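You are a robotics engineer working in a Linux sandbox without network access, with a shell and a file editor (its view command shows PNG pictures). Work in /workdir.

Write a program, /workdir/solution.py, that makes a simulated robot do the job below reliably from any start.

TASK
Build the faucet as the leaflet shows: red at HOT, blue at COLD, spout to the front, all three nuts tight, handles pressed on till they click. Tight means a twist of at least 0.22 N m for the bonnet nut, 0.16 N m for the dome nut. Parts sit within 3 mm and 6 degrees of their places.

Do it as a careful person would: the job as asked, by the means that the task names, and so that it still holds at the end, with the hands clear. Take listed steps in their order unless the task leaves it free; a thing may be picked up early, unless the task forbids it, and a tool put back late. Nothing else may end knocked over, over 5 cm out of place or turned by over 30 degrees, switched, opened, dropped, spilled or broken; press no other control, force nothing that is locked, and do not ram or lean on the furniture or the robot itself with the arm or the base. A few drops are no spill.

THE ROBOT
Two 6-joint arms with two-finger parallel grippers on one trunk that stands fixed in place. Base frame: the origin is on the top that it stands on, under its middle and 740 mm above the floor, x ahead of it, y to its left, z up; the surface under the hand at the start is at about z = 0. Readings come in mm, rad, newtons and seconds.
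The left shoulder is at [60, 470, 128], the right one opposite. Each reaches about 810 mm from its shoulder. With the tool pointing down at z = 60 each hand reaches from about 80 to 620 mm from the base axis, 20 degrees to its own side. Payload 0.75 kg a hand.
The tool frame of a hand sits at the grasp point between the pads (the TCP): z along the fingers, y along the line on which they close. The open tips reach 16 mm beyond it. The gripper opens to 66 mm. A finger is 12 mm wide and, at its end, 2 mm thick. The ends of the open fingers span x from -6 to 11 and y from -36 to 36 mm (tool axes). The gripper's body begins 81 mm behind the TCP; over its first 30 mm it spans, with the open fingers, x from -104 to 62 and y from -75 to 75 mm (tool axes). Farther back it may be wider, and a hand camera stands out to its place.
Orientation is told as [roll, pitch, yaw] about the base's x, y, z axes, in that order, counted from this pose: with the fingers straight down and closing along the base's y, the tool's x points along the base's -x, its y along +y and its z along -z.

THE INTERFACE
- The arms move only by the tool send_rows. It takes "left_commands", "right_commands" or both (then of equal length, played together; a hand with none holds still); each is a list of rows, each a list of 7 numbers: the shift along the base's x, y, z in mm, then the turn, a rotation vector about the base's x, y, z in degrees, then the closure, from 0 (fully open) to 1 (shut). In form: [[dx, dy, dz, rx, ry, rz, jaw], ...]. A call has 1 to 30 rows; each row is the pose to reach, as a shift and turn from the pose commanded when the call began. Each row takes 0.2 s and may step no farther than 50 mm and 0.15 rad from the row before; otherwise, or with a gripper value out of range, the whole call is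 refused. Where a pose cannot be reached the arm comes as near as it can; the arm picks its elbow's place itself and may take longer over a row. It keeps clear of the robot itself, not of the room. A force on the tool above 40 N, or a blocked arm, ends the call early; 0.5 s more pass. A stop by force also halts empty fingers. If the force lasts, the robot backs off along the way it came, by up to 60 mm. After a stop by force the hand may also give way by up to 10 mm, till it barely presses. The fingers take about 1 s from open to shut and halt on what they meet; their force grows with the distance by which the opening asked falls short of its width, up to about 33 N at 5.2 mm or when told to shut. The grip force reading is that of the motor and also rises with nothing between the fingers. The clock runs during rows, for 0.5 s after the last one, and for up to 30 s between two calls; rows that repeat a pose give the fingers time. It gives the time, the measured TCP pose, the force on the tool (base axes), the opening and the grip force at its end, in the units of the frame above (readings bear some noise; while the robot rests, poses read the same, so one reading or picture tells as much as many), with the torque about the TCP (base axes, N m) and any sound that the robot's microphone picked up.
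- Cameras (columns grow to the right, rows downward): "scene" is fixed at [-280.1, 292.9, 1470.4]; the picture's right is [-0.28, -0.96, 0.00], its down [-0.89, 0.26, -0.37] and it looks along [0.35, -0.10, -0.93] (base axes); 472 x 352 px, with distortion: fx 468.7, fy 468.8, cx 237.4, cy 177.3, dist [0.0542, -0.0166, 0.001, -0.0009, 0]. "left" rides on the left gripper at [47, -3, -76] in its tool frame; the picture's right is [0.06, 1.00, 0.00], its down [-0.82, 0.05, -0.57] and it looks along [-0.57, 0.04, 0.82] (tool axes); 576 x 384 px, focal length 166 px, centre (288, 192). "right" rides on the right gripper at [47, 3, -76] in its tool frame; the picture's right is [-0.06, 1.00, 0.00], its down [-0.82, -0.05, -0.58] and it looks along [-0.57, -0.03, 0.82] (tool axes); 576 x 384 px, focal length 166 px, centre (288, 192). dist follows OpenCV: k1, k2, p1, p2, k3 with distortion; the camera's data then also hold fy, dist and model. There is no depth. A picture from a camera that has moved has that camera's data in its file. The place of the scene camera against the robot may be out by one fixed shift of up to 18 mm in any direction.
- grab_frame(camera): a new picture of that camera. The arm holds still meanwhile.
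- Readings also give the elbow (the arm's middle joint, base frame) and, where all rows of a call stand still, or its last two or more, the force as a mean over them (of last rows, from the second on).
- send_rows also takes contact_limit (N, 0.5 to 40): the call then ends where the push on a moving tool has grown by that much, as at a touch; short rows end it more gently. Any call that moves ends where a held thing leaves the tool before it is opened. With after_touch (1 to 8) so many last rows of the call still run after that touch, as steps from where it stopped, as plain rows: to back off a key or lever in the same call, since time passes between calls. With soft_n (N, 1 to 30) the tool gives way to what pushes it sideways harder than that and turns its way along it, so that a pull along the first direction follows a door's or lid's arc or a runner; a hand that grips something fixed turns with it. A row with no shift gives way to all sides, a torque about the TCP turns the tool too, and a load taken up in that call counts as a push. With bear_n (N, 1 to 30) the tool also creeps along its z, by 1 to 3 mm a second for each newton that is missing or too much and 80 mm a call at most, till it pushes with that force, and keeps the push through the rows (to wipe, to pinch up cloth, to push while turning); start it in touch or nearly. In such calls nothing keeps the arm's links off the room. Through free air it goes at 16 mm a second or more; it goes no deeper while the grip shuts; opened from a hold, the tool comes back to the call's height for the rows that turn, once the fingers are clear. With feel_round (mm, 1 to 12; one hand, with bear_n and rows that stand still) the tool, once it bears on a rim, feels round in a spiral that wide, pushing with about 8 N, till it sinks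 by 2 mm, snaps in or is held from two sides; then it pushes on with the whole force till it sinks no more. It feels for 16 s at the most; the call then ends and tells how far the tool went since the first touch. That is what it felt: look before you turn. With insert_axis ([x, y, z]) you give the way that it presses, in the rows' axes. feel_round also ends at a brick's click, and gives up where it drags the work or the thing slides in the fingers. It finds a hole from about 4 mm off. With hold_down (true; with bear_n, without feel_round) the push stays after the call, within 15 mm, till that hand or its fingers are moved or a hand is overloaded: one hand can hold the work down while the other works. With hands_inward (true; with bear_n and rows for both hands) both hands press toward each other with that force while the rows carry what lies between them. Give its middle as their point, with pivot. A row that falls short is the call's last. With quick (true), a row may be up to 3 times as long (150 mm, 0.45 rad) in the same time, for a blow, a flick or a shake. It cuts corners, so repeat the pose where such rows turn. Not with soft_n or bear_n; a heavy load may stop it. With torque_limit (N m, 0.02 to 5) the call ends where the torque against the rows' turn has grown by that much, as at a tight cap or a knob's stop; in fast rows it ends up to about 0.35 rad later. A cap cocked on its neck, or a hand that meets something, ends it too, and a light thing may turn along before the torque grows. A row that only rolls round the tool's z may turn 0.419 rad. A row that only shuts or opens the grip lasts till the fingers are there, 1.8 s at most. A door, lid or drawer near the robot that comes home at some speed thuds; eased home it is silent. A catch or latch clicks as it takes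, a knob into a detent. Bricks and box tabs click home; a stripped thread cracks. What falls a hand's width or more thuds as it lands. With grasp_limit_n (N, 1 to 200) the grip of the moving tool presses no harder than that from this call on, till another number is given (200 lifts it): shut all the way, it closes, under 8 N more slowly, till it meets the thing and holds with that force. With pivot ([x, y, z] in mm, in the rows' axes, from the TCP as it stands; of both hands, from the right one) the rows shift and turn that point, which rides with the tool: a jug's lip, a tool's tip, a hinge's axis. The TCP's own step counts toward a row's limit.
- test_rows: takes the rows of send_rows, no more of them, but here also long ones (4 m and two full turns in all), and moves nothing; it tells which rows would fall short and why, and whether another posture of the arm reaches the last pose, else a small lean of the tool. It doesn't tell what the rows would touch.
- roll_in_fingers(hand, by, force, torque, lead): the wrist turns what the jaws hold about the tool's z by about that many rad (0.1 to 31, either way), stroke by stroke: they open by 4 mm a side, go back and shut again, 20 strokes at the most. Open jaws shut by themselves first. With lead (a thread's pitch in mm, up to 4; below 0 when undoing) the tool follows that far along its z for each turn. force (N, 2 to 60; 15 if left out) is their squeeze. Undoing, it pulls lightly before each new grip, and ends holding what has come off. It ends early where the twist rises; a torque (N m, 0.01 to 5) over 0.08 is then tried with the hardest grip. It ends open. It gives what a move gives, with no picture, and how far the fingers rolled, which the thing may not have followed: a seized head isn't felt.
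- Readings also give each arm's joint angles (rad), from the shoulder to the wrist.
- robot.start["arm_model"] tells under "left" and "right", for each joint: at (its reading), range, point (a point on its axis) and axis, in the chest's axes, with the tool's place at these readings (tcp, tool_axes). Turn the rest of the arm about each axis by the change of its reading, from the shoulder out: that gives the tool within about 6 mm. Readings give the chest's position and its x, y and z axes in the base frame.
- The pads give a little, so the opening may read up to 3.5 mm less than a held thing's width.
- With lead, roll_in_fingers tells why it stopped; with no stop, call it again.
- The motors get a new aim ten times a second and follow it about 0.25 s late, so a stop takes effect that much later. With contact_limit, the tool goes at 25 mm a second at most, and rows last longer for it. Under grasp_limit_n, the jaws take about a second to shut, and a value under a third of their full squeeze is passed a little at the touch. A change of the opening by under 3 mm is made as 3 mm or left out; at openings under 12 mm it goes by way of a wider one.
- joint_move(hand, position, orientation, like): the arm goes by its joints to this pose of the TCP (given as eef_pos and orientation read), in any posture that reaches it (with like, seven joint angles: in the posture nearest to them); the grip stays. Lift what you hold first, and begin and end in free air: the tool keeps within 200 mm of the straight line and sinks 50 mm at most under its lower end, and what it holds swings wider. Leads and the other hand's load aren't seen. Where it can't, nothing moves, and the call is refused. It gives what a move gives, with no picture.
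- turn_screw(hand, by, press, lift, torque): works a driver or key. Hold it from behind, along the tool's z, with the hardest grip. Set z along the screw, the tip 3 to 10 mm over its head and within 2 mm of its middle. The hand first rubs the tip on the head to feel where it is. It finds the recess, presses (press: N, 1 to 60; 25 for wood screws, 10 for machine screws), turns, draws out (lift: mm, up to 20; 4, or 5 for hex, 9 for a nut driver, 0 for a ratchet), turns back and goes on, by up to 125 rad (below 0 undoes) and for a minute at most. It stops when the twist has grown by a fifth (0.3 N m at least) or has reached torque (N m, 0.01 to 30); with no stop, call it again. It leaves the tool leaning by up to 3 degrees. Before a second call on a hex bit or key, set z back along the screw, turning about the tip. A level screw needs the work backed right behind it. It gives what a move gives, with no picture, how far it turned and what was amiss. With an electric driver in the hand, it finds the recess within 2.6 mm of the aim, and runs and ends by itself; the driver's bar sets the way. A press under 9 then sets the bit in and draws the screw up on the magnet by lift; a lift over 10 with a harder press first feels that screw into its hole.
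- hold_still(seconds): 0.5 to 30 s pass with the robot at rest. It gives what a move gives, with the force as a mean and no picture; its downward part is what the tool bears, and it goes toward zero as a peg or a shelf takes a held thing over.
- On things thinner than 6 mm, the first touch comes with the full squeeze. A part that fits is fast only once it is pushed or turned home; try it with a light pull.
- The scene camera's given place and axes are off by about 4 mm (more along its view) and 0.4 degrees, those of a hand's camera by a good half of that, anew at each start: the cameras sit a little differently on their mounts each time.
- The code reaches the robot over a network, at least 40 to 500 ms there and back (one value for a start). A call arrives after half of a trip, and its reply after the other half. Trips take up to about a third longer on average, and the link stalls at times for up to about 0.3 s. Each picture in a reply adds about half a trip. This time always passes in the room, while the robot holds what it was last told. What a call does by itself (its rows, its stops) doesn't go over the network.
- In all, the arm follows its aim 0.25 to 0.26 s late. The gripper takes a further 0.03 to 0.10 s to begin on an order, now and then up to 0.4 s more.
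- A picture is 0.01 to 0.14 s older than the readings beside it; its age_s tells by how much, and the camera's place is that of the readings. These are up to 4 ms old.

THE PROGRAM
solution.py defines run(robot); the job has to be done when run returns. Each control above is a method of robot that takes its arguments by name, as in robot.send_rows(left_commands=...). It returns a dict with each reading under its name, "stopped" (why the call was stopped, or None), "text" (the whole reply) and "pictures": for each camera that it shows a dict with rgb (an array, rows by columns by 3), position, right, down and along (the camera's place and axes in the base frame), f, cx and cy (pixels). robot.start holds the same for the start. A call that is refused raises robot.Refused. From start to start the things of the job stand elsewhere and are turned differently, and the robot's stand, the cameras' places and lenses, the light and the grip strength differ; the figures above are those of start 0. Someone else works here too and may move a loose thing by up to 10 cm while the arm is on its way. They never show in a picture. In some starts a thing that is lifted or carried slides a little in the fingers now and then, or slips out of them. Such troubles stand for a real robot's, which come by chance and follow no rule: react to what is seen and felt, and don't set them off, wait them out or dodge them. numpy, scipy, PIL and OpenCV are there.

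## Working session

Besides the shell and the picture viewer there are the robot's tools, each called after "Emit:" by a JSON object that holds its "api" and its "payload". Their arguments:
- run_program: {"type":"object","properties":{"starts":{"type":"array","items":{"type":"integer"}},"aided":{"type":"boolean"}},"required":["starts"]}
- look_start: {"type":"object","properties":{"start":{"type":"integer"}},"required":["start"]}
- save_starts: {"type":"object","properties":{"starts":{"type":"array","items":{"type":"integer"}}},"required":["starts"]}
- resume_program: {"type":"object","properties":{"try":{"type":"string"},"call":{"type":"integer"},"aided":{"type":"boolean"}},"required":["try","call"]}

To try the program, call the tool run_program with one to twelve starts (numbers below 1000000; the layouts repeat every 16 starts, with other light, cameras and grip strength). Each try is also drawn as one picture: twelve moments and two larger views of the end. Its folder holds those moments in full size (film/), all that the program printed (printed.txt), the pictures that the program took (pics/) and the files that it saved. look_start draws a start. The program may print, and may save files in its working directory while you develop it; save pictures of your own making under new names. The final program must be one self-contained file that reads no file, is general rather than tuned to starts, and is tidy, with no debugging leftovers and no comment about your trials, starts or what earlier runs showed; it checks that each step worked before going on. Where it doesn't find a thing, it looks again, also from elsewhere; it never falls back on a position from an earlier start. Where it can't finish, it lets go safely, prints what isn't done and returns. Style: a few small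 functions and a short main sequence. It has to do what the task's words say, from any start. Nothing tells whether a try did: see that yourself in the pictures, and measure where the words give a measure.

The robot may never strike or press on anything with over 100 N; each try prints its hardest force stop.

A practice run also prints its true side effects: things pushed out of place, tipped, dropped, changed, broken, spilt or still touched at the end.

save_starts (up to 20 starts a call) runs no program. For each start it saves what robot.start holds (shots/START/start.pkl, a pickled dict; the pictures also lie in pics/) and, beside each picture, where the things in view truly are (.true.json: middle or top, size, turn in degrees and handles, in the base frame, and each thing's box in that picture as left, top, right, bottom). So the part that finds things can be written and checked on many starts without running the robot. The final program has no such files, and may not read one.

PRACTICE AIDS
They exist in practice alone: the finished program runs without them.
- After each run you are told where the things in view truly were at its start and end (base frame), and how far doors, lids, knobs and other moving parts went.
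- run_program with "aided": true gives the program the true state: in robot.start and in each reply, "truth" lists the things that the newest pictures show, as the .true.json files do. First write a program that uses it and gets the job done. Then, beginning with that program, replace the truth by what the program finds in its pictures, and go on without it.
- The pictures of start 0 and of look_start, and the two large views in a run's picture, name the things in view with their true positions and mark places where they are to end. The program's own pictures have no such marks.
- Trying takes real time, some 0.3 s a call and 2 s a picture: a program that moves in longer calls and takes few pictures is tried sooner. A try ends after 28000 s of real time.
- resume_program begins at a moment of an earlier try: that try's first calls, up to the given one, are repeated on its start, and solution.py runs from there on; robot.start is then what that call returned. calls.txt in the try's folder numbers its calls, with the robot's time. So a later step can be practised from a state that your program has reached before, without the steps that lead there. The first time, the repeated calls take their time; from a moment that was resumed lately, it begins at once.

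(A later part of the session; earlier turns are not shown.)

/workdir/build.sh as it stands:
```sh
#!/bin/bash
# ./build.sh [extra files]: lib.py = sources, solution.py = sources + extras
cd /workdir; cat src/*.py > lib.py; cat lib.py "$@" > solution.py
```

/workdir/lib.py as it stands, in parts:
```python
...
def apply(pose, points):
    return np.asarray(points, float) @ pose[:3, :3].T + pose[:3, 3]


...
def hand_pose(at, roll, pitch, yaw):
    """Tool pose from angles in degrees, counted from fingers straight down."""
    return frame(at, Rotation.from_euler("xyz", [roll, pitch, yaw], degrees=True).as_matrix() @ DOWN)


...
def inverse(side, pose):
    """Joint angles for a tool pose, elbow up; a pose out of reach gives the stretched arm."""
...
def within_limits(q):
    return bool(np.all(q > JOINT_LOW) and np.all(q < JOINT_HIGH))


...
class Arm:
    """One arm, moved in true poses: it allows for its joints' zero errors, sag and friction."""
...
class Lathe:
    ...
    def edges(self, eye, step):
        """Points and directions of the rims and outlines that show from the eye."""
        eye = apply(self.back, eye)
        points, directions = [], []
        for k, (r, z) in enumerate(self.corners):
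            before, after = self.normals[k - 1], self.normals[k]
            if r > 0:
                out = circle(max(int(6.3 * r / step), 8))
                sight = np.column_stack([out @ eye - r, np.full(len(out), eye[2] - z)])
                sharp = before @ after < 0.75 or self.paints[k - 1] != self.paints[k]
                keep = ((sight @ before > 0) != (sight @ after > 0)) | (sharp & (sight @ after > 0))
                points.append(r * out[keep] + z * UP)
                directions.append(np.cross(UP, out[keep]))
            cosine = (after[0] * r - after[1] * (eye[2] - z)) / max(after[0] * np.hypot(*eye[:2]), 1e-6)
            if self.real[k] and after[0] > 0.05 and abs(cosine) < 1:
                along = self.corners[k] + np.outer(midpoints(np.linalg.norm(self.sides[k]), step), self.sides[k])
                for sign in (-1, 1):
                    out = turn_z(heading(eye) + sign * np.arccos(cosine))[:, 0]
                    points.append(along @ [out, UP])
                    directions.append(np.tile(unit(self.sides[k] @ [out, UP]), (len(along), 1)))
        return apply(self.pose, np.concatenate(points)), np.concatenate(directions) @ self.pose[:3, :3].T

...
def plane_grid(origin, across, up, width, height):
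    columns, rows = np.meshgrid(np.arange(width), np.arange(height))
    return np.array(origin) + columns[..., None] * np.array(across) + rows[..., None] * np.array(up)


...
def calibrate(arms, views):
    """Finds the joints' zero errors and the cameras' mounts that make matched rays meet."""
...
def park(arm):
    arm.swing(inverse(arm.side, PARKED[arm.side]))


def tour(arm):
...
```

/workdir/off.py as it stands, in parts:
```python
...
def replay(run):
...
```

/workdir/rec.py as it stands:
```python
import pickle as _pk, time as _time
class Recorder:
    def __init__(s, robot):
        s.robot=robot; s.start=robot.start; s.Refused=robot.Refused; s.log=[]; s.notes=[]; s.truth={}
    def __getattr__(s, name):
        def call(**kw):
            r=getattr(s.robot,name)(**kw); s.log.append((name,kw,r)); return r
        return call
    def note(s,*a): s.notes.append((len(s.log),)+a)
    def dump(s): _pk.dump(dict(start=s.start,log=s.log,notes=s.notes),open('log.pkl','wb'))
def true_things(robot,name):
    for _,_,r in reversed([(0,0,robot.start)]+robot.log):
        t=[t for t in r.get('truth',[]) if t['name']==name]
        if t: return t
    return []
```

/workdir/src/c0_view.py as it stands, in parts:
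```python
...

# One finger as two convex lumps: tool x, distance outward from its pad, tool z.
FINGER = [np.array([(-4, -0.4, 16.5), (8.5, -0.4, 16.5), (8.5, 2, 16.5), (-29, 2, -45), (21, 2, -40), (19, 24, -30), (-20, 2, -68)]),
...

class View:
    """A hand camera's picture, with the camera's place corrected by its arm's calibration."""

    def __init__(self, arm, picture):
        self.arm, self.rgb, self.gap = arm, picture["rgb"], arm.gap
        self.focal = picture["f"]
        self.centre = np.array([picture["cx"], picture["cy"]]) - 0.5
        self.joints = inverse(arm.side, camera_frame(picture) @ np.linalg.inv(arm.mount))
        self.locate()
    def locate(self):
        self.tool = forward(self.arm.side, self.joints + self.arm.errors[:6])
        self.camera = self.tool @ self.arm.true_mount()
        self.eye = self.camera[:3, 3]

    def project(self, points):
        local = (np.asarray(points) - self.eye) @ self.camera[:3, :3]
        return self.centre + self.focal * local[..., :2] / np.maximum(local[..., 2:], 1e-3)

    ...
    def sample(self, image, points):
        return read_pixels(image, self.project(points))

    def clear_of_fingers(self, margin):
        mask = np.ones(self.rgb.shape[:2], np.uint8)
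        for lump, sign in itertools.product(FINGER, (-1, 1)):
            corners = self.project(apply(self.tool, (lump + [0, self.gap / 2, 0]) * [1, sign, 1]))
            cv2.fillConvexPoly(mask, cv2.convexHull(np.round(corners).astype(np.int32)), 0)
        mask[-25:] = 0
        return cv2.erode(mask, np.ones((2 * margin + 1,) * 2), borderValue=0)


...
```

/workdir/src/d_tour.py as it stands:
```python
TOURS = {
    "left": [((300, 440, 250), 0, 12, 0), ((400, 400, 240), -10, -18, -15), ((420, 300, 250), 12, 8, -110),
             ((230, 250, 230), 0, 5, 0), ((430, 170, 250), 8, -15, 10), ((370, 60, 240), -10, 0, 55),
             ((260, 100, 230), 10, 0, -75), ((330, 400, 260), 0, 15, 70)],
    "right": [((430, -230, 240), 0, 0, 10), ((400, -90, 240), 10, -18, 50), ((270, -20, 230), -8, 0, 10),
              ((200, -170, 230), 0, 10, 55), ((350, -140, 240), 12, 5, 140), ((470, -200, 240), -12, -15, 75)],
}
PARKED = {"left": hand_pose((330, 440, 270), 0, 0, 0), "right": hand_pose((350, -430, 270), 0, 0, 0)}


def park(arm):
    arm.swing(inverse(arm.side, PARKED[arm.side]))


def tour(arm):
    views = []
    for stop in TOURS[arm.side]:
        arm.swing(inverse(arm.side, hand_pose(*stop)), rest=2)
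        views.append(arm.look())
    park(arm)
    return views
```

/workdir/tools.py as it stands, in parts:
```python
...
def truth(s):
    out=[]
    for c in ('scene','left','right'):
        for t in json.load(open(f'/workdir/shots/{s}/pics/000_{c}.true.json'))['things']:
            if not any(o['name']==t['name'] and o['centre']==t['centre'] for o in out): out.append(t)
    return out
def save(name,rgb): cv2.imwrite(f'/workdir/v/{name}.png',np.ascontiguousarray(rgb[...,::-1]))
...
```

View /workdir/v/a.png

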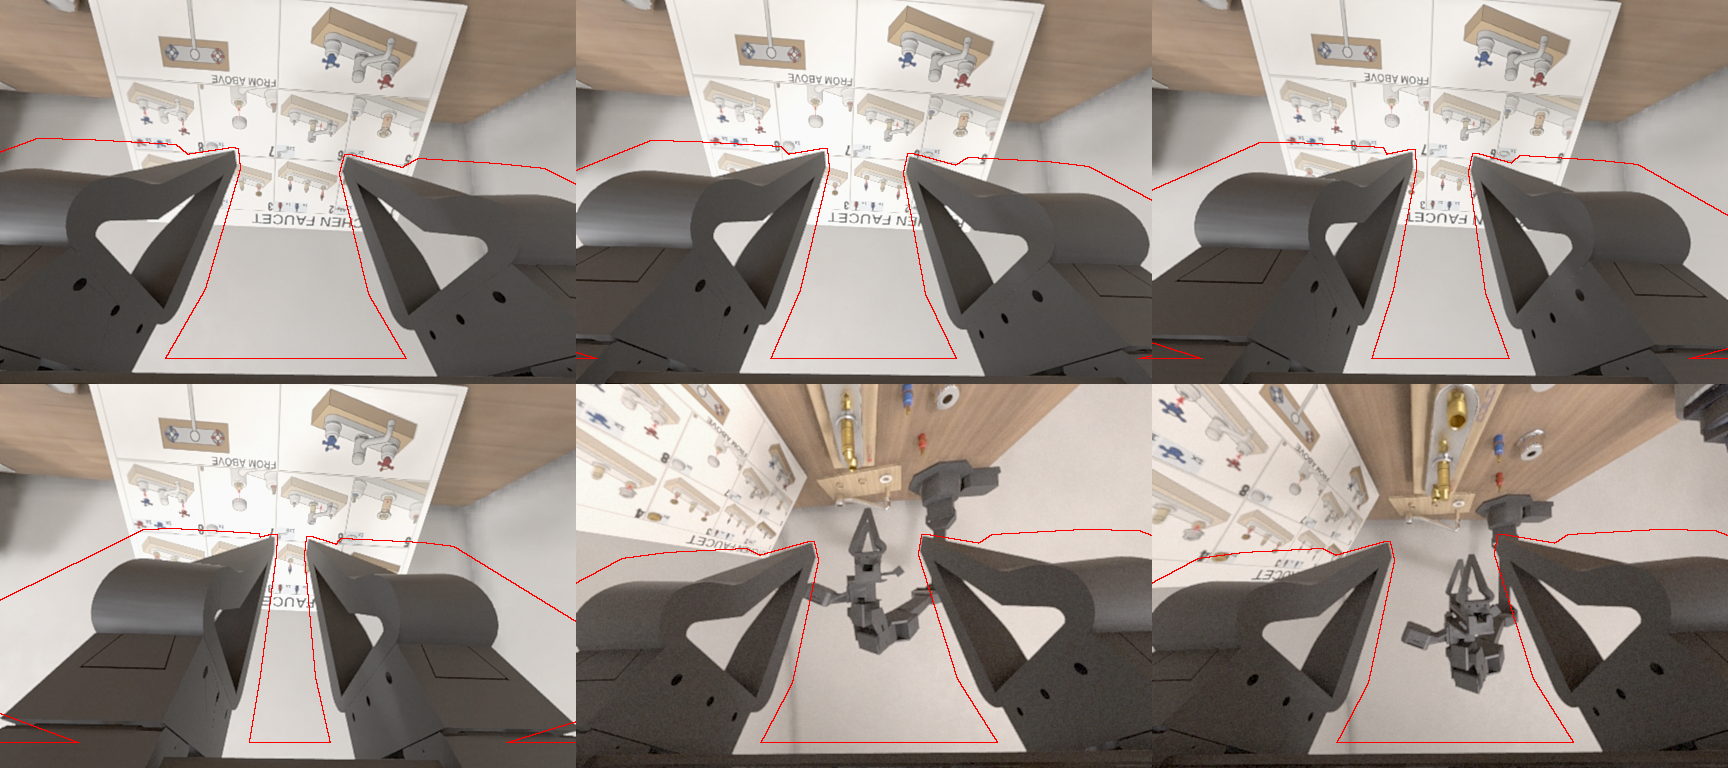

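```bash
cd /workdir && python3 - <<'EOF'
s=open('src/c0_view.py').read()
i=s.index('# One finger'); j=s.index('class View')
s=s[:i]+'''# Corners of one finger: tool x, distance outward from its pad, tool z.
FINGER = np.array([(-4, -0.3, 16.3), (8.3, -0.3, 16.3), (8.3, 2, 16.3), (-29, 4, -45), (26, 4, -38), (26, 24, -38),
                   (28, 24, -48), (-20, 5, -68), (22, 45, -68), (-20, 45, -68)])


'''+s[j:]
s=s.replace('''        for lump, sign in itertools.product(FINGER, (-1, 1)):
            corners = self.project(apply(self.tool, (lump +''','''        for sign in (-1, 1):
            corners = self.project(apply(self.tool, (FINGER +''')
open('src/c0_view.py','w').write(s)
s=open('src/d_tour.py').read()
i=s.index('TOURS'); j=s.index('PARKED')
s='''TOURS = {
    "left": [((330, 480, 250), 0, 5, 0), ((440, 420, 240), -10, -12, -15), ((430, 330, 250), 12, 0, -110),
             ((230, 270, 230), 0, 0, 0), ((480, 200, 250), 8, -10, 10), ((370, 70, 240), -10, 0, 55),
             ((220, 170, 230), 10, 0, -75), ((330, 420, 250), 0, 5, 70), ((350, 250, 220), -12, 0, -25)],
    "right": [((540, -180, 230), 0, -15, 15), ((450, -60, 240), 10, -18, 50), ((290, -30, 230), -8, -8, 10),
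              ((190, -130, 220), 0, 0, 45), ((330, -130, 230), 12, 0, 140), ((480, -150, 230), -12, -12, 80),
              ((380, -170, 220), 10, 0, 25)],
}
'''+s[j:]
open('src/d_tour.py','w').write(s)
EOF
./build.sh; cat > m1.py <<'EOF'
from off import *
D,arms,V=replay('007_start5')
G=plane_grid([720,700,15],[0,-2,0],[-2,0,0],500,360); tot=np.zeros(G.shape[:2]); cnt=tot.copy()
for s in TOURS:
    for t in TOURS[s]:
        q=inverse(s,hand_pose(*t)); 
        if not within_limits(q): print(s,t,q)
        v=[v for v in V if v.arm.side==s][0]; v.joints=q-v.arm.errors[:6]; v.locate()
        ok=v.sample(v.clear_of_fingers(3),G)>0; d=np.linalg.norm(G-v.eye,axis=-1); cnt+=ok&(d<480)
im=cv2.applyColorMap((cnt*30).clip(0,255).astype(np.uint8),cv2.COLORMAP_JET)[...,::-1].copy()
for s in range(16):
    for t in truth(s):
        if any(w in t['name'] for w in ('cartr','bell','ring','spout','nut','handle')):
            x,y=t['centre'][:2]; r,c=int((720-x)/2),int((700-y)/2); cv2.putText(im,str(int(cnt[r,c])),(c-3,r+3),0,.3,(0,0,0) if cnt[r,c]>1 else (255,255,255))
save('a',cv2.resize(im,None,fx=1.6,fy=1.6))
EOF
python3 m1.py
```

```text
(no output)
```

View /workdir/v/a.png

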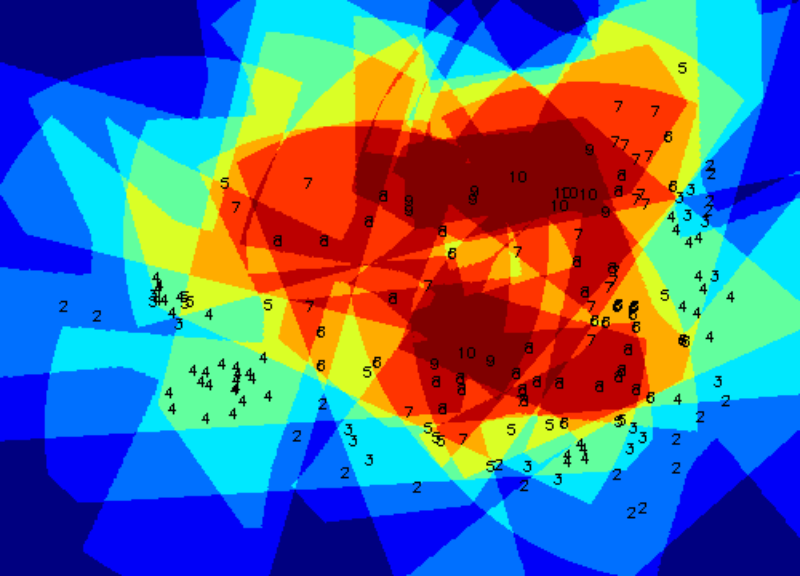

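```bash
cd /workdir && python3 - <<'EOF'
s=open('src/d_tour.py').read()
i=s.index('TOURS'); j=s.index('PARKED')
s='''TOURS = {
    "left": [((330, 490, 250), 0, 12, 0), ((480, 460, 240), 0, 0, 10), ((440, 400, 240), -10, -12, -15),
             ((430, 330, 250), 12, 0, -110), ((480, 200, 250), 8, -10, 10), ((370, 70, 240), -10, 0, 55),
             ((200, 140, 230), 10, 0, -120), ((200, 260, 230), 0, 5, 0), ((350, 250, 220), -12, 0, -25),
             ((330, 450, 250), -8, 0, 70)],
    "right": [((540, -190, 230), 0, -15, 5), ((450, -60, 240), 10, -18, 50), ((290, -30, 230), -8, -8, 10),
              ((190, -130, 220), 0, 0, 45), ((190, -170, 230), 0, 0, 170), ((330, -130, 230), 12, 0, 140),
              ((480, -150, 230), -12, -12, 80), ((380, -190, 220), 10, 0, 15)],
}
'''+s[j:]
open('src/d_tour.py','w').write(s)
EOF
cat > exp.py <<'EOF'
def run(robot):
    robot=Recorder(robot)
    try: main(robot)
    finally: robot.dump()
def main(robot):
    L,R=Arm(robot,'left'),Arm(robot,'right')
    park(R); views=tour(L)+tour(R)
    robot.grab_frame(camera='scene')
    calibrate([L,R],views)
    for a in (L,R): robot.note('errors',a.side,a.errors.copy())
EOF
./build.sh rec.py exp.py; python3 -c "
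from lib import *
for s in TOURS:
    for t in TOURS[s]:
        q=inverse(s,hand_pose(*t))
        if not within_limits(q) or q[1]<-.3: print(s,t,q.round(2))
"
```

```text
left ((200, 260, 230), 0, 5, 0) [-0.93 -0.32  1.9  -0.07  1.61 -0.93]
left ((330, 450, 250), -8, 0, 70) [-0.04 -0.38  1.89 -0.04  1.5  -1.26]
```

Emit:
{"api": "run_program", "payload": {"starts": [0,1,2,3,4,6,7,8]}}

```text
start 0: the program ran to its end; ended at 72 s after 41 calls; force stops 0; side effects: none; picture: runs/008_start0/film.png
truly, at the start (base frame, mm): faucet base middle [120.0, 200.0, 63.0], turned 90.0 degrees; hot cartridge middle [197.0, 444.0, 24.0], turned 103.0 degrees; bell cover middle [280.0, 123.0, 14.0], turned 150.0 degrees; cold cartridge middle [267.0, 229.0, 24.0], turned -117.0 degrees; bell cover middle [363.0, 165.0, 14.0], turned -69.0 degrees; bearing ring middle [230.0, 490.0, 22.0], turned -102.0 degrees; swivel spout middle [338.0, 621.0, 16.0], turned -175.0 degrees; bonnet nut middle [144.0, -8.0, 8.0], turned -96.0 degrees; hot handle middle [449.0, -138.0, 13.0], turned -71.0 degrees; bonnet nut middle [337.0, -152.0, 8.0], turned -121.0 degrees; cold handle middle [355.0, -31.0, 13.0], turned -9.0 degrees; dome nut middle [534.0, -36.0, 11.0], turned -76.0 degrees; slotted lid middle [409.0, -513.0, 13.0], turned -88.0 degrees; mesh lid middle [409.0, -423.0, 13.0], turned -87.0 degrees; small-parts cup middle [389.0, -330.0, 50.0], turned -92.0 degrees; carrier frame middle [259.0, -550.0, 18.0], turned -90.0 degrees
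truly, at the end (base frame, mm): faucet base middle [120.0, 200.0, 63.0], turned 90.0 degrees; hot cartridge middle [197.0, 444.0, 24.0], turned 103.0 degrees; bell cover middle [280.0, 123.0, 14.0], turned 150.0 degrees; cold cartridge middle [267.0, 229.0, 24.0], turned -117.0 degrees; bell cover middle [363.0, 165.0, 14.0], turned -69.0 degrees; bearing ring middle [230.0, 490.0, 22.0], turned -102.0 degrees; swivel spout middle [338.0, 621.0, 16.0], turned -175.0 degrees; bonnet nut middle [144.0, -8.0, 8.0], turned -96.0 degrees; hot handle middle [449.0, -138.0, 13.0], turned -71.0 degrees; bonnet nut middle [337.0, -152.0, 8.0], turned -121.0 degrees; cold handle middle [355.0, -31.0, 13.0], turned -9.0 degrees; dome nut middle [534.0, -36.0, 11.0], turned -76.0 degrees; small-parts cup middle [389.0, -330.0, 50.0], turned -92.0 degrees; mesh lid middle [409.0, -423.0, 13.0], turned -87.0 degrees; faucet parts board middle [325.0, 505.0, 25.0], turned -102.0 degrees; cutlery cup middle [249.0, -330.0, 50.0], turned -88.0 degrees

start 1: the program ran to its end; ended at 77 s after 41 calls; force stops 0; side effects: none; picture: runs/008_start1/film.png
truly, at the start (base frame, mm): faucet base middle [352.0, 167.0, 63.0], turned -91.0 degrees; hot cartridge middle [255.0, 241.0, 24.0], turned 83.0 degrees; bell cover middle [242.0, 2.0, 14.0], turned 92.0 degrees; cold cartridge middle [444.0, 239.0, 24.0], turned -21.0 degrees; bell cover middle [140.0, 77.0, 14.0], turned 10.0 degrees; bearing ring middle [257.0, 459.0, 22.0], turned -105.0 degrees; swivel spout middle [373.0, 505.0, 57.0], turned -105.0 degrees; bonnet nut middle [148.0, -31.0, 8.0], turned -44.0 degrees; hot handle middle [483.0, -163.0, 13.0], turned -54.0 degrees; bonnet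 nut middle [221.0, -146.0, 8.0], turned -113.0 degrees; cold handle middle [328.0, -91.0, 13.0], turned -2.0 degrees; dome nut middle [478.0, -29.0, 11.0], turned -105.0 degrees; cutlery cup middle [249.0, -282.0, 50.0], turned -89.0 degrees; cutlery cup middle [389.0, -282.0, 50.0], turned -93.0 degrees; faucet parts board middle [353.0, 469.0, 25.0], turned -105.0 degrees; faucet leaflet middle [614.0, 125.0, 133.0], turned -90.0 degrees
truly, at the end (base frame, mm): faucet base middle [352.0, 167.0, 63.0], turned -91.0 degrees; hot cartridge middle [255.0, 241.0, 24.0], turned 83.0 degrees; bell cover middle [242.0, 2.0, 14.0], turned 92.0 degrees; cold cartridge middle [444.0, 239.0, 24.0], turned -21.0 degrees; bell cover middle [140.0, 77.0, 14.0], turned 10.0 degrees; bearing ring middle [257.0, 459.0, 22.0], turned -105.0 degrees; swivel spout middle [373.0, 505.0, 57.0], turned -105.0 degrees; bonnet nut middle [148.0, -31.0, 8.0], turned -44.0 degrees; hot handle middle [483.0, -163.0, 13.0], turned -54.0 degrees; bonnet nut middle [221.0, -146.0, 8.0], turned -113.0 degrees; cold handle middle [328.0, -91.0, 13.0], turned -2.0 degrees; dome nut middle [478.0, -29.0, 11.0], turned -105.0 degrees; small-parts cup middle [389.0, -380.0, 50.0], turned -92.0 degrees; cutlery cup middle [249.0, -380.0, 50.0], turned -88.0 degrees; faucet parts board middle [353.0, 469.0, 25.0], turned -105.0 degrees; mesh lid middle [409.0, -473.0, 13.0], turned -87.0 degrees

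start 2: the program ran to its end; ended at 84 s after 41 calls; force stops 0; side effects: none; picture: runs/008_start2/film.png
truly, at the start (base frame, mm): faucet base middle [113.0, 257.0, 63.0], turned 5.0 degrees; hot cartridge middle [204.0, 410.0, 36.0], turned 32.0 degrees; bell cover middle [270.0, 87.0, 14.0], turned 142.0 degrees; cold cartridge middle [481.0, 107.0, 24.0], turned 55.0 degrees; bell cover middle [171.0, 122.0, 14.0], turned 149.0 degrees; bearing ring middle [253.0, 403.0, 22.0], turned -96.0 degrees; swivel spout middle [339.0, 366.0, 39.0], turned 8.0 degrees; bonnet nut middle [338.0, -38.0, 8.0], turned 94.0 degrees; hot handle middle [451.0, -159.0, 13.0], turned -70.0 degrees; bonnet nut middle [136.0, -145.0, 8.0], turned 35.0 degrees; cold handle middle [428.0, -22.0, 13.0], turned -55.0 degrees; dome nut middle [543.0, -69.0, 11.0], turned -81.0 degrees; small-parts cup middle [389.0, -380.0, 50.0], turned -92.0 degrees; mesh lid middle [409.0, -473.0, 13.0], turned -87.0 degrees; slotted lid middle [409.0, -563.0, 13.0], turned -88.0 degrees; cutlery cup middle [249.0, -380.0, 50.0], turned -88.0 degrees
truly, at the end (base frame, mm): faucet base middle [113.0, 257.0, 63.0], turned 5.0 degrees; hot cartridge middle [204.0, 410.0, 36.0], turned 32.0 degrees; bell cover middle [270.0, 87.0, 14.0], turned 142.0 degrees; cold cartridge middle [481.0, 107.0, 24.0], turned 55.0 degrees; bell cover middle [171.0, 122.0, 14.0], turned 149.0 degrees; bearing ring middle [253.0, 403.0, 22.0], turned -96.0 degrees; swivel spout middle [339.0, 366.0, 39.0], turned 8.0 degrees; bonnet nut middle [338.0, -38.0, 8.0], turned 94.0 degrees; hot handle middle [451.0, -159.0, 13.0], turned -70.0 degrees; bonnet nut middle [136.0, -145.0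, 8.0], turned 35.0 degrees; cold handle middle [428.0, -22.0, 13.0], turned -55.0 degrees; dome nut middle [543.0, -69.0, 11.0], turned -81.0 degrees; small-parts cup middle [389.0, -380.0, 50.0], turned -92.0 degrees; cutlery cup middle [249.0, -380.0, 50.0], turned -88.0 degrees; faucet parts board middle [346.0, 429.0, 25.0], turned -96.0 degrees; mesh lid middle [409.0, -473.0, 13.0], turned -87.0 degrees

start 3: the program ran to its end; ended at 91 s after 41 calls; force stops 0; side effects: none; picture: runs/008_start3/film.png
truly, at the start (base frame, mm): faucet base middle [367.0, 163.0, 63.0], turned -92.0 degrees; hot cartridge middle [129.0, 269.0, 24.0], turned -40.0 degrees; bell cover middle [112.0, 180.0, 14.0], turned -173.0 degrees; cold cartridge middle [491.0, 315.0, 24.0], turned 25.0 degrees; bell cover middle [233.0, 123.0, 14.0], turned -102.0 degrees; bearing ring middle [220.0, 398.0, 22.0], turned -87.0 degrees; swivel spout middle [315.0, 478.0, 57.0], turned -87.0 degrees; bonnet nut middle [166.0, -25.0, 8.0], turned -116.0 degrees; hot handle middle [423.0, -172.0, 13.0], turned 147.0 degrees; bonnet nut middle [250.0, -73.0, 8.0], turned -26.0 degrees; cold handle middle [340.0, -73.0, 13.0], turned -40.0 degrees; dome nut middle [482.0, -73.0, 11.0], turned -102.0 degrees; small-parts cup middle [389.0, -380.0, 50.0], turned -92.0 degrees; mesh lid middle [409.0, -473.0, 13.0], turned -87.0 degrees; slotted lid middle [409.0, -563.0, 13.0], turned -88.0 degrees; cutlery cup middle [249.0, -380.0, 50.0], turned -88.0 degrees
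truly, at the end (base frame, mm): faucet base middle [367.0, 163.0, 63.0], turned -92.0 degrees; hot cartridge middle [129.0, 269.0, 24.0], turned -40.0 degrees; bell cover middle [112.0, 180.0, 14.0], turned -173.0 degrees; cold cartridge middle [491.0, 315.0, 24.0], turned 25.0 degrees; bell cover middle [233.0, 123.0, 14.0], turned -102.0 degrees; bearing ring middle [220.0, 398.0, 22.0], turned -87.0 degrees; swivel spout middle [315.0, 478.0, 57.0], turned -87.0 degrees; bonnet nut middle [166.0, -25.0, 8.0], turned -116.0 degrees; hot handle middle [423.0, -172.0, 13.0], turned 147.0 degrees; bonnet nut middle [250.0, -73.0, 8.0], turned -26.0 degrees; cold handle middle [340.0, -73.0, 13.0], turned -40.0 degrees; dome nut middle [482.0, -73.0, 11.0], turned -102.0 degrees; small-parts cup middle [389.0, -380.0, 50.0], turned -92.0 degrees; cutlery cup middle [249.0, -380.0, 50.0], turned -88.0 degrees; faucet parts board middle [308.0, 438.0, 25.0], turned -87.0 degrees; mesh lid middle [409.0, -473.0, 13.0], turned -87.0 degrees

start 4: the program ran to its end; ended at 92 s after 41 calls; force stops 0; side effects: none; picture: runs/008_start4/film.png
truly, at the start (base frame, mm): faucet base middle [330.0, 147.0, 63.0], turned -96.0 degrees; hot cartridge middle [170.0, 150.0, 24.0], turned -38.0 degrees; bell cover middle [457.0, 190.0, 14.0], turned -5.0 degrees; cold cartridge middle [338.0, 313.0, 9.0], turned -109.0 degrees; bell cover middle [190.0, 13.0, 14.0], turned -44.0 degrees; bearing ring middle [273.0, 372.0, 22.0], turned -75.0 degrees; swivel spout middle [350.0, 470.0, 57.0], turned -75.0 degrees; bonnet nut middle [319.0, -42.0, 8.0], turned -94.0 degrees; hot handle middle [294.0, -157.0, 13.0], turned -76.0 degrees; bonnet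 nut middle [196.0, -77.0, 8.0], turned -60.0 degrees; cold handle middle [455.0, -56.0, 13.0], turned -111.0 degrees; dome nut middle [488.0, -141.0, 11.0], turned -117.0 degrees; small-parts cup middle [389.0, -380.0, 50.0], turned -92.0 degrees; mesh lid middle [409.0, -473.0, 13.0], turned -87.0 degrees; slotted lid middle [409.0, -563.0, 13.0], turned -88.0 degrees; cutlery cup middle [249.0, -380.0, 50.0], turned -88.0 degrees
truly, at the end (base frame, mm): faucet base middle [330.0, 147.0, 63.0], turned -96.0 degrees; hot cartridge middle [170.0, 150.0, 24.0], turned -38.0 degrees; bell cover middle [457.0, 190.0, 14.0], turned -5.0 degrees; cold cartridge middle [338.0, 313.0, 9.0], turned -109.0 degrees; bell cover middle [190.0, 13.0, 14.0], turned -44.0 degrees; bearing ring middle [273.0, 372.0, 22.0], turned -75.0 degrees; swivel spout middle [350.0, 470.0, 57.0], turned -75.0 degrees; bonnet nut middle [319.0, -42.0, 8.0], turned -94.0 degrees; hot handle middle [294.0, -157.0, 13.0], turned -76.0 degrees; bonnet nut middle [196.0, -77.0, 8.0], turned -60.0 degrees; cold handle middle [455.0, -56.0, 13.0], turned -111.0 degrees; dome nut middle [488.0, -141.0, 11.0], turned -117.0 degrees; small-parts cup middle [389.0, -380.0, 50.0], turned -92.0 degrees; cutlery cup middle [249.0, -380.0, 50.0], turned -88.0 degrees; faucet parts board middle [351.0, 429.0, 25.0], turned -75.0 degrees; mesh lid middle [409.0, -473.0, 13.0], turned -87.0 degrees

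start 6: the program ran to its end; ended at 72 s after 41 calls; force stops 0; side effects: none; picture: runs/008_start6/film.png
truly, at the start (base frame, mm): faucet base middle [396.0, 167.0, 63.0], turned 75.0 degrees; hot cartridge middle [461.0, 406.0, 36.0], turned -142.0 degrees; bell cover middle [210.0, 148.0, 14.0], turned -140.0 degrees; cold cartridge middle [176.0, 330.0, 24.0], turned 126.0 degrees; bell cover middle [113.0, 46.0, 14.0], turned -121.0 degrees; bearing ring middle [255.0, 443.0, 22.0], turned -99.0 degrees; swivel spout middle [364.0, 502.0, 57.0], turned -99.0 degrees; bonnet nut middle [233.0, 47.0, 8.0], turned -86.0 degrees; hot handle middle [469.0, -187.0, 13.0], turned -48.0 degrees; bonnet nut middle [199.0, -175.0, 8.0], turned -66.0 degrees; cold handle middle [311.0, -94.0, 13.0], turned 176.0 degrees; dome nut middle [522.0, -94.0, 11.0], turned -127.0 degrees; small-parts cup middle [389.0, -380.0, 50.0], turned -92.0 degrees; mesh lid middle [409.0, -473.0, 13.0], turned -87.0 degrees; slotted lid middle [409.0, -563.0, 13.0], turned -88.0 degrees; cutlery cup middle [249.0, -380.0, 50.0], turned -88.0 degrees
truly, at the end (base frame, mm): faucet base middle [396.0, 167.0, 63.0], turned 75.0 degrees; hot cartridge middle [461.0, 406.0, 36.0], turned -142.0 degrees; bell cover middle [210.0, 148.0, 14.0], turned -140.0 degrees; cold cartridge middle [176.0, 330.0, 24.0], turned 126.0 degrees; bell cover middle [113.0, 46.0, 14.0], turned -121.0 degrees; bearing ring middle [255.0, 443.0, 22.0], turned -99.0 degrees; swivel spout middle [364.0, 502.0, 57.0], turned -99.0 degrees; bonnet nut middle [233.0, 47.0, 8.0], turned -86.0 degrees; hot handle middle [469.0, -187.0, 13.0], turned -48.0 degrees; bonnet nut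 middle [199.0, -175.0, 8.0], turned -66.0 degrees; cold handle middle [311.0, -94.0, 13.0], turned 176.0 degrees; dome nut middle [522.0, -94.0, 11.0], turned -127.0 degrees; small-parts cup middle [389.0, -380.0, 50.0], turned -92.0 degrees; cutlery cup middle [249.0, -380.0, 50.0], turned -88.0 degrees; faucet parts board middle [349.0, 464.0, 25.0], turned -99.0 degrees; mesh lid middle [409.0, -473.0, 13.0], turned -87.0 degrees

start 7: the program ran to its end; ended at 76 s after 41 calls; force stops 0; side effects: none; picture: runs/008_start7/film.png
truly, at the start (base frame, mm): faucet base middle [340.0, 119.0, 63.0], turned 96.0 degrees; hot cartridge middle [343.0, 510.0, 24.0], turned 21.0 degrees; bell cover middle [463.0, 8.0, 14.0], turned -2.0 degrees; cold cartridge middle [420.0, 353.0, 36.0], turned -153.0 degrees; bell cover middle [220.0, 45.0, 14.0], turned -107.0 degrees; bearing ring middle [226.0, 366.0, 22.0], turned -91.0 degrees; swivel spout middle [327.0, 439.0, 57.0], turned -91.0 degrees; bonnet nut middle [151.0, -8.0, 8.0], turned -99.0 degrees; hot handle middle [349.0, -213.0, 13.0], turned -104.0 degrees; bonnet nut middle [160.0, -86.0, 8.0], turned 32.0 degrees; cold handle middle [433.0, -144.0, 13.0], turned 0.0 degrees; dome nut middle [514.0, -186.0, 11.0], turned -94.0 degrees; small-parts cup middle [389.0, -430.0, 50.0], turned -92.0 degrees; mesh lid middle [409.0, -523.0, 13.0], turned -87.0 degrees; cutlery cup middle [389.0, -332.0, 50.0], turned -93.0 degrees; cutlery cup middle [249.0, -430.0, 50.0], turned -88.0 degrees
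truly, at the end (base frame, mm): faucet base middle [340.0, 119.0, 63.0], turned 96.0 degrees; hot cartridge middle [343.0, 510.0, 24.0], turned 21.0 degrees; bell cover middle [463.0, 8.0, 14.0], turned -2.0 degrees; cold cartridge middle [420.0, 353.0, 36.0], turned -153.0 degrees; bell cover middle [220.0, 45.0, 14.0], turned -107.0 degrees; bearing ring middle [226.0, 366.0, 22.0], turned -91.0 degrees; swivel spout middle [327.0, 439.0, 57.0], turned -91.0 degrees; bonnet nut middle [151.0, -8.0, 8.0], turned -99.0 degrees; hot handle middle [349.0, -213.0, 13.0], turned -104.0 degrees; bonnet nut middle [160.0, -86.0, 8.0], turned 32.0 degrees; cold handle middle [433.0, -144.0, 13.0], turned 0.0 degrees; dome nut middle [514.0, -186.0, 11.0], turned -94.0 degrees; small-parts cup middle [389.0, -430.0, 50.0], turned -92.0 degrees; cutlery cup middle [389.0, -332.0, 50.0], turned -93.0 degrees; cutlery cup middle [249.0, -430.0, 50.0], turned -88.0 degrees; faucet parts board middle [317.0, 399.0, 25.0], turned -91.0 degrees

start 8: the program ran to its end; ended at 85 s after 41 calls; force stops 0; side effects: none; picture: runs/008_start8/film.png
truly, at the start (base frame, mm): faucet base middle [373.0, 169.0, 63.0], turned -91.0 degrees; hot cartridge middle [472.0, 110.0, 24.0], turned -72.0 degrees; bell cover middle [219.0, 49.0, 14.0], turned 135.0 degrees; cold cartridge middle [476.0, 222.0, 24.0], turned 76.0 degrees; bell cover middle [635.0, -152.0, 14.0], turned -39.0 degrees; bearing ring middle [239.0, 439.0, 22.0], turned -96.0 degrees; swivel spout middle [345.0, 504.0, 57.0], turned -96.0 degrees; bonnet nut middle [295.0, -39.0, 8.0], turned -116.0 degrees; hot handle middle [330.0, -170.0, 13.0], turned -96.0 degrees; bonnet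 nut middle [171.0, -144.0, 8.0], turned -84.0 degrees; cold handle middle [381.0, -69.0, 13.0], turned -39.0 degrees; dome nut middle [471.0, -94.0, 11.0], turned -81.0 degrees; small-parts cup middle [389.0, -380.0, 50.0], turned -92.0 degrees; mesh lid middle [409.0, -473.0, 13.0], turned -87.0 degrees; slotted lid middle [409.0, -563.0, 13.0], turned -88.0 degrees; cutlery cup middle [249.0, -380.0, 50.0], turned -88.0 degrees
truly, at the end (base frame, mm): faucet base middle [373.0, 169.0, 63.0], turned -91.0 degrees; hot cartridge middle [472.0, 110.0, 24.0], turned -72.0 degrees; bell cover middle [219.0, 49.0, 14.0], turned 135.0 degrees; cold cartridge middle [476.0, 222.0, 24.0], turned 76.0 degrees; bell cover middle [635.0, -152.0, 14.0], turned -39.0 degrees; bearing ring middle [239.0, 439.0, 22.0], turned -96.0 degrees; swivel spout middle [345.0, 504.0, 57.0], turned -96.0 degrees; bonnet nut middle [295.0, -39.0, 8.0], turned -116.0 degrees; hot handle middle [330.0, -170.0, 13.0], turned -96.0 degrees; bonnet nut middle [171.0, -144.0, 8.0], turned -84.0 degrees; cold handle middle [381.0, -69.0, 13.0], turned -39.0 degrees; dome nut middle [471.0, -94.0, 11.0], turned -81.0 degrees; small-parts cup middle [389.0, -380.0, 50.0], turned -92.0 degrees; cutlery cup middle [249.0, -380.0, 50.0], turned -88.0 degrees; faucet parts board middle [332.0, 465.0, 25.0], turned -96.0 degrees; mesh lid middle [409.0, -473.0, 13.0], turned -87.0 degrees
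```

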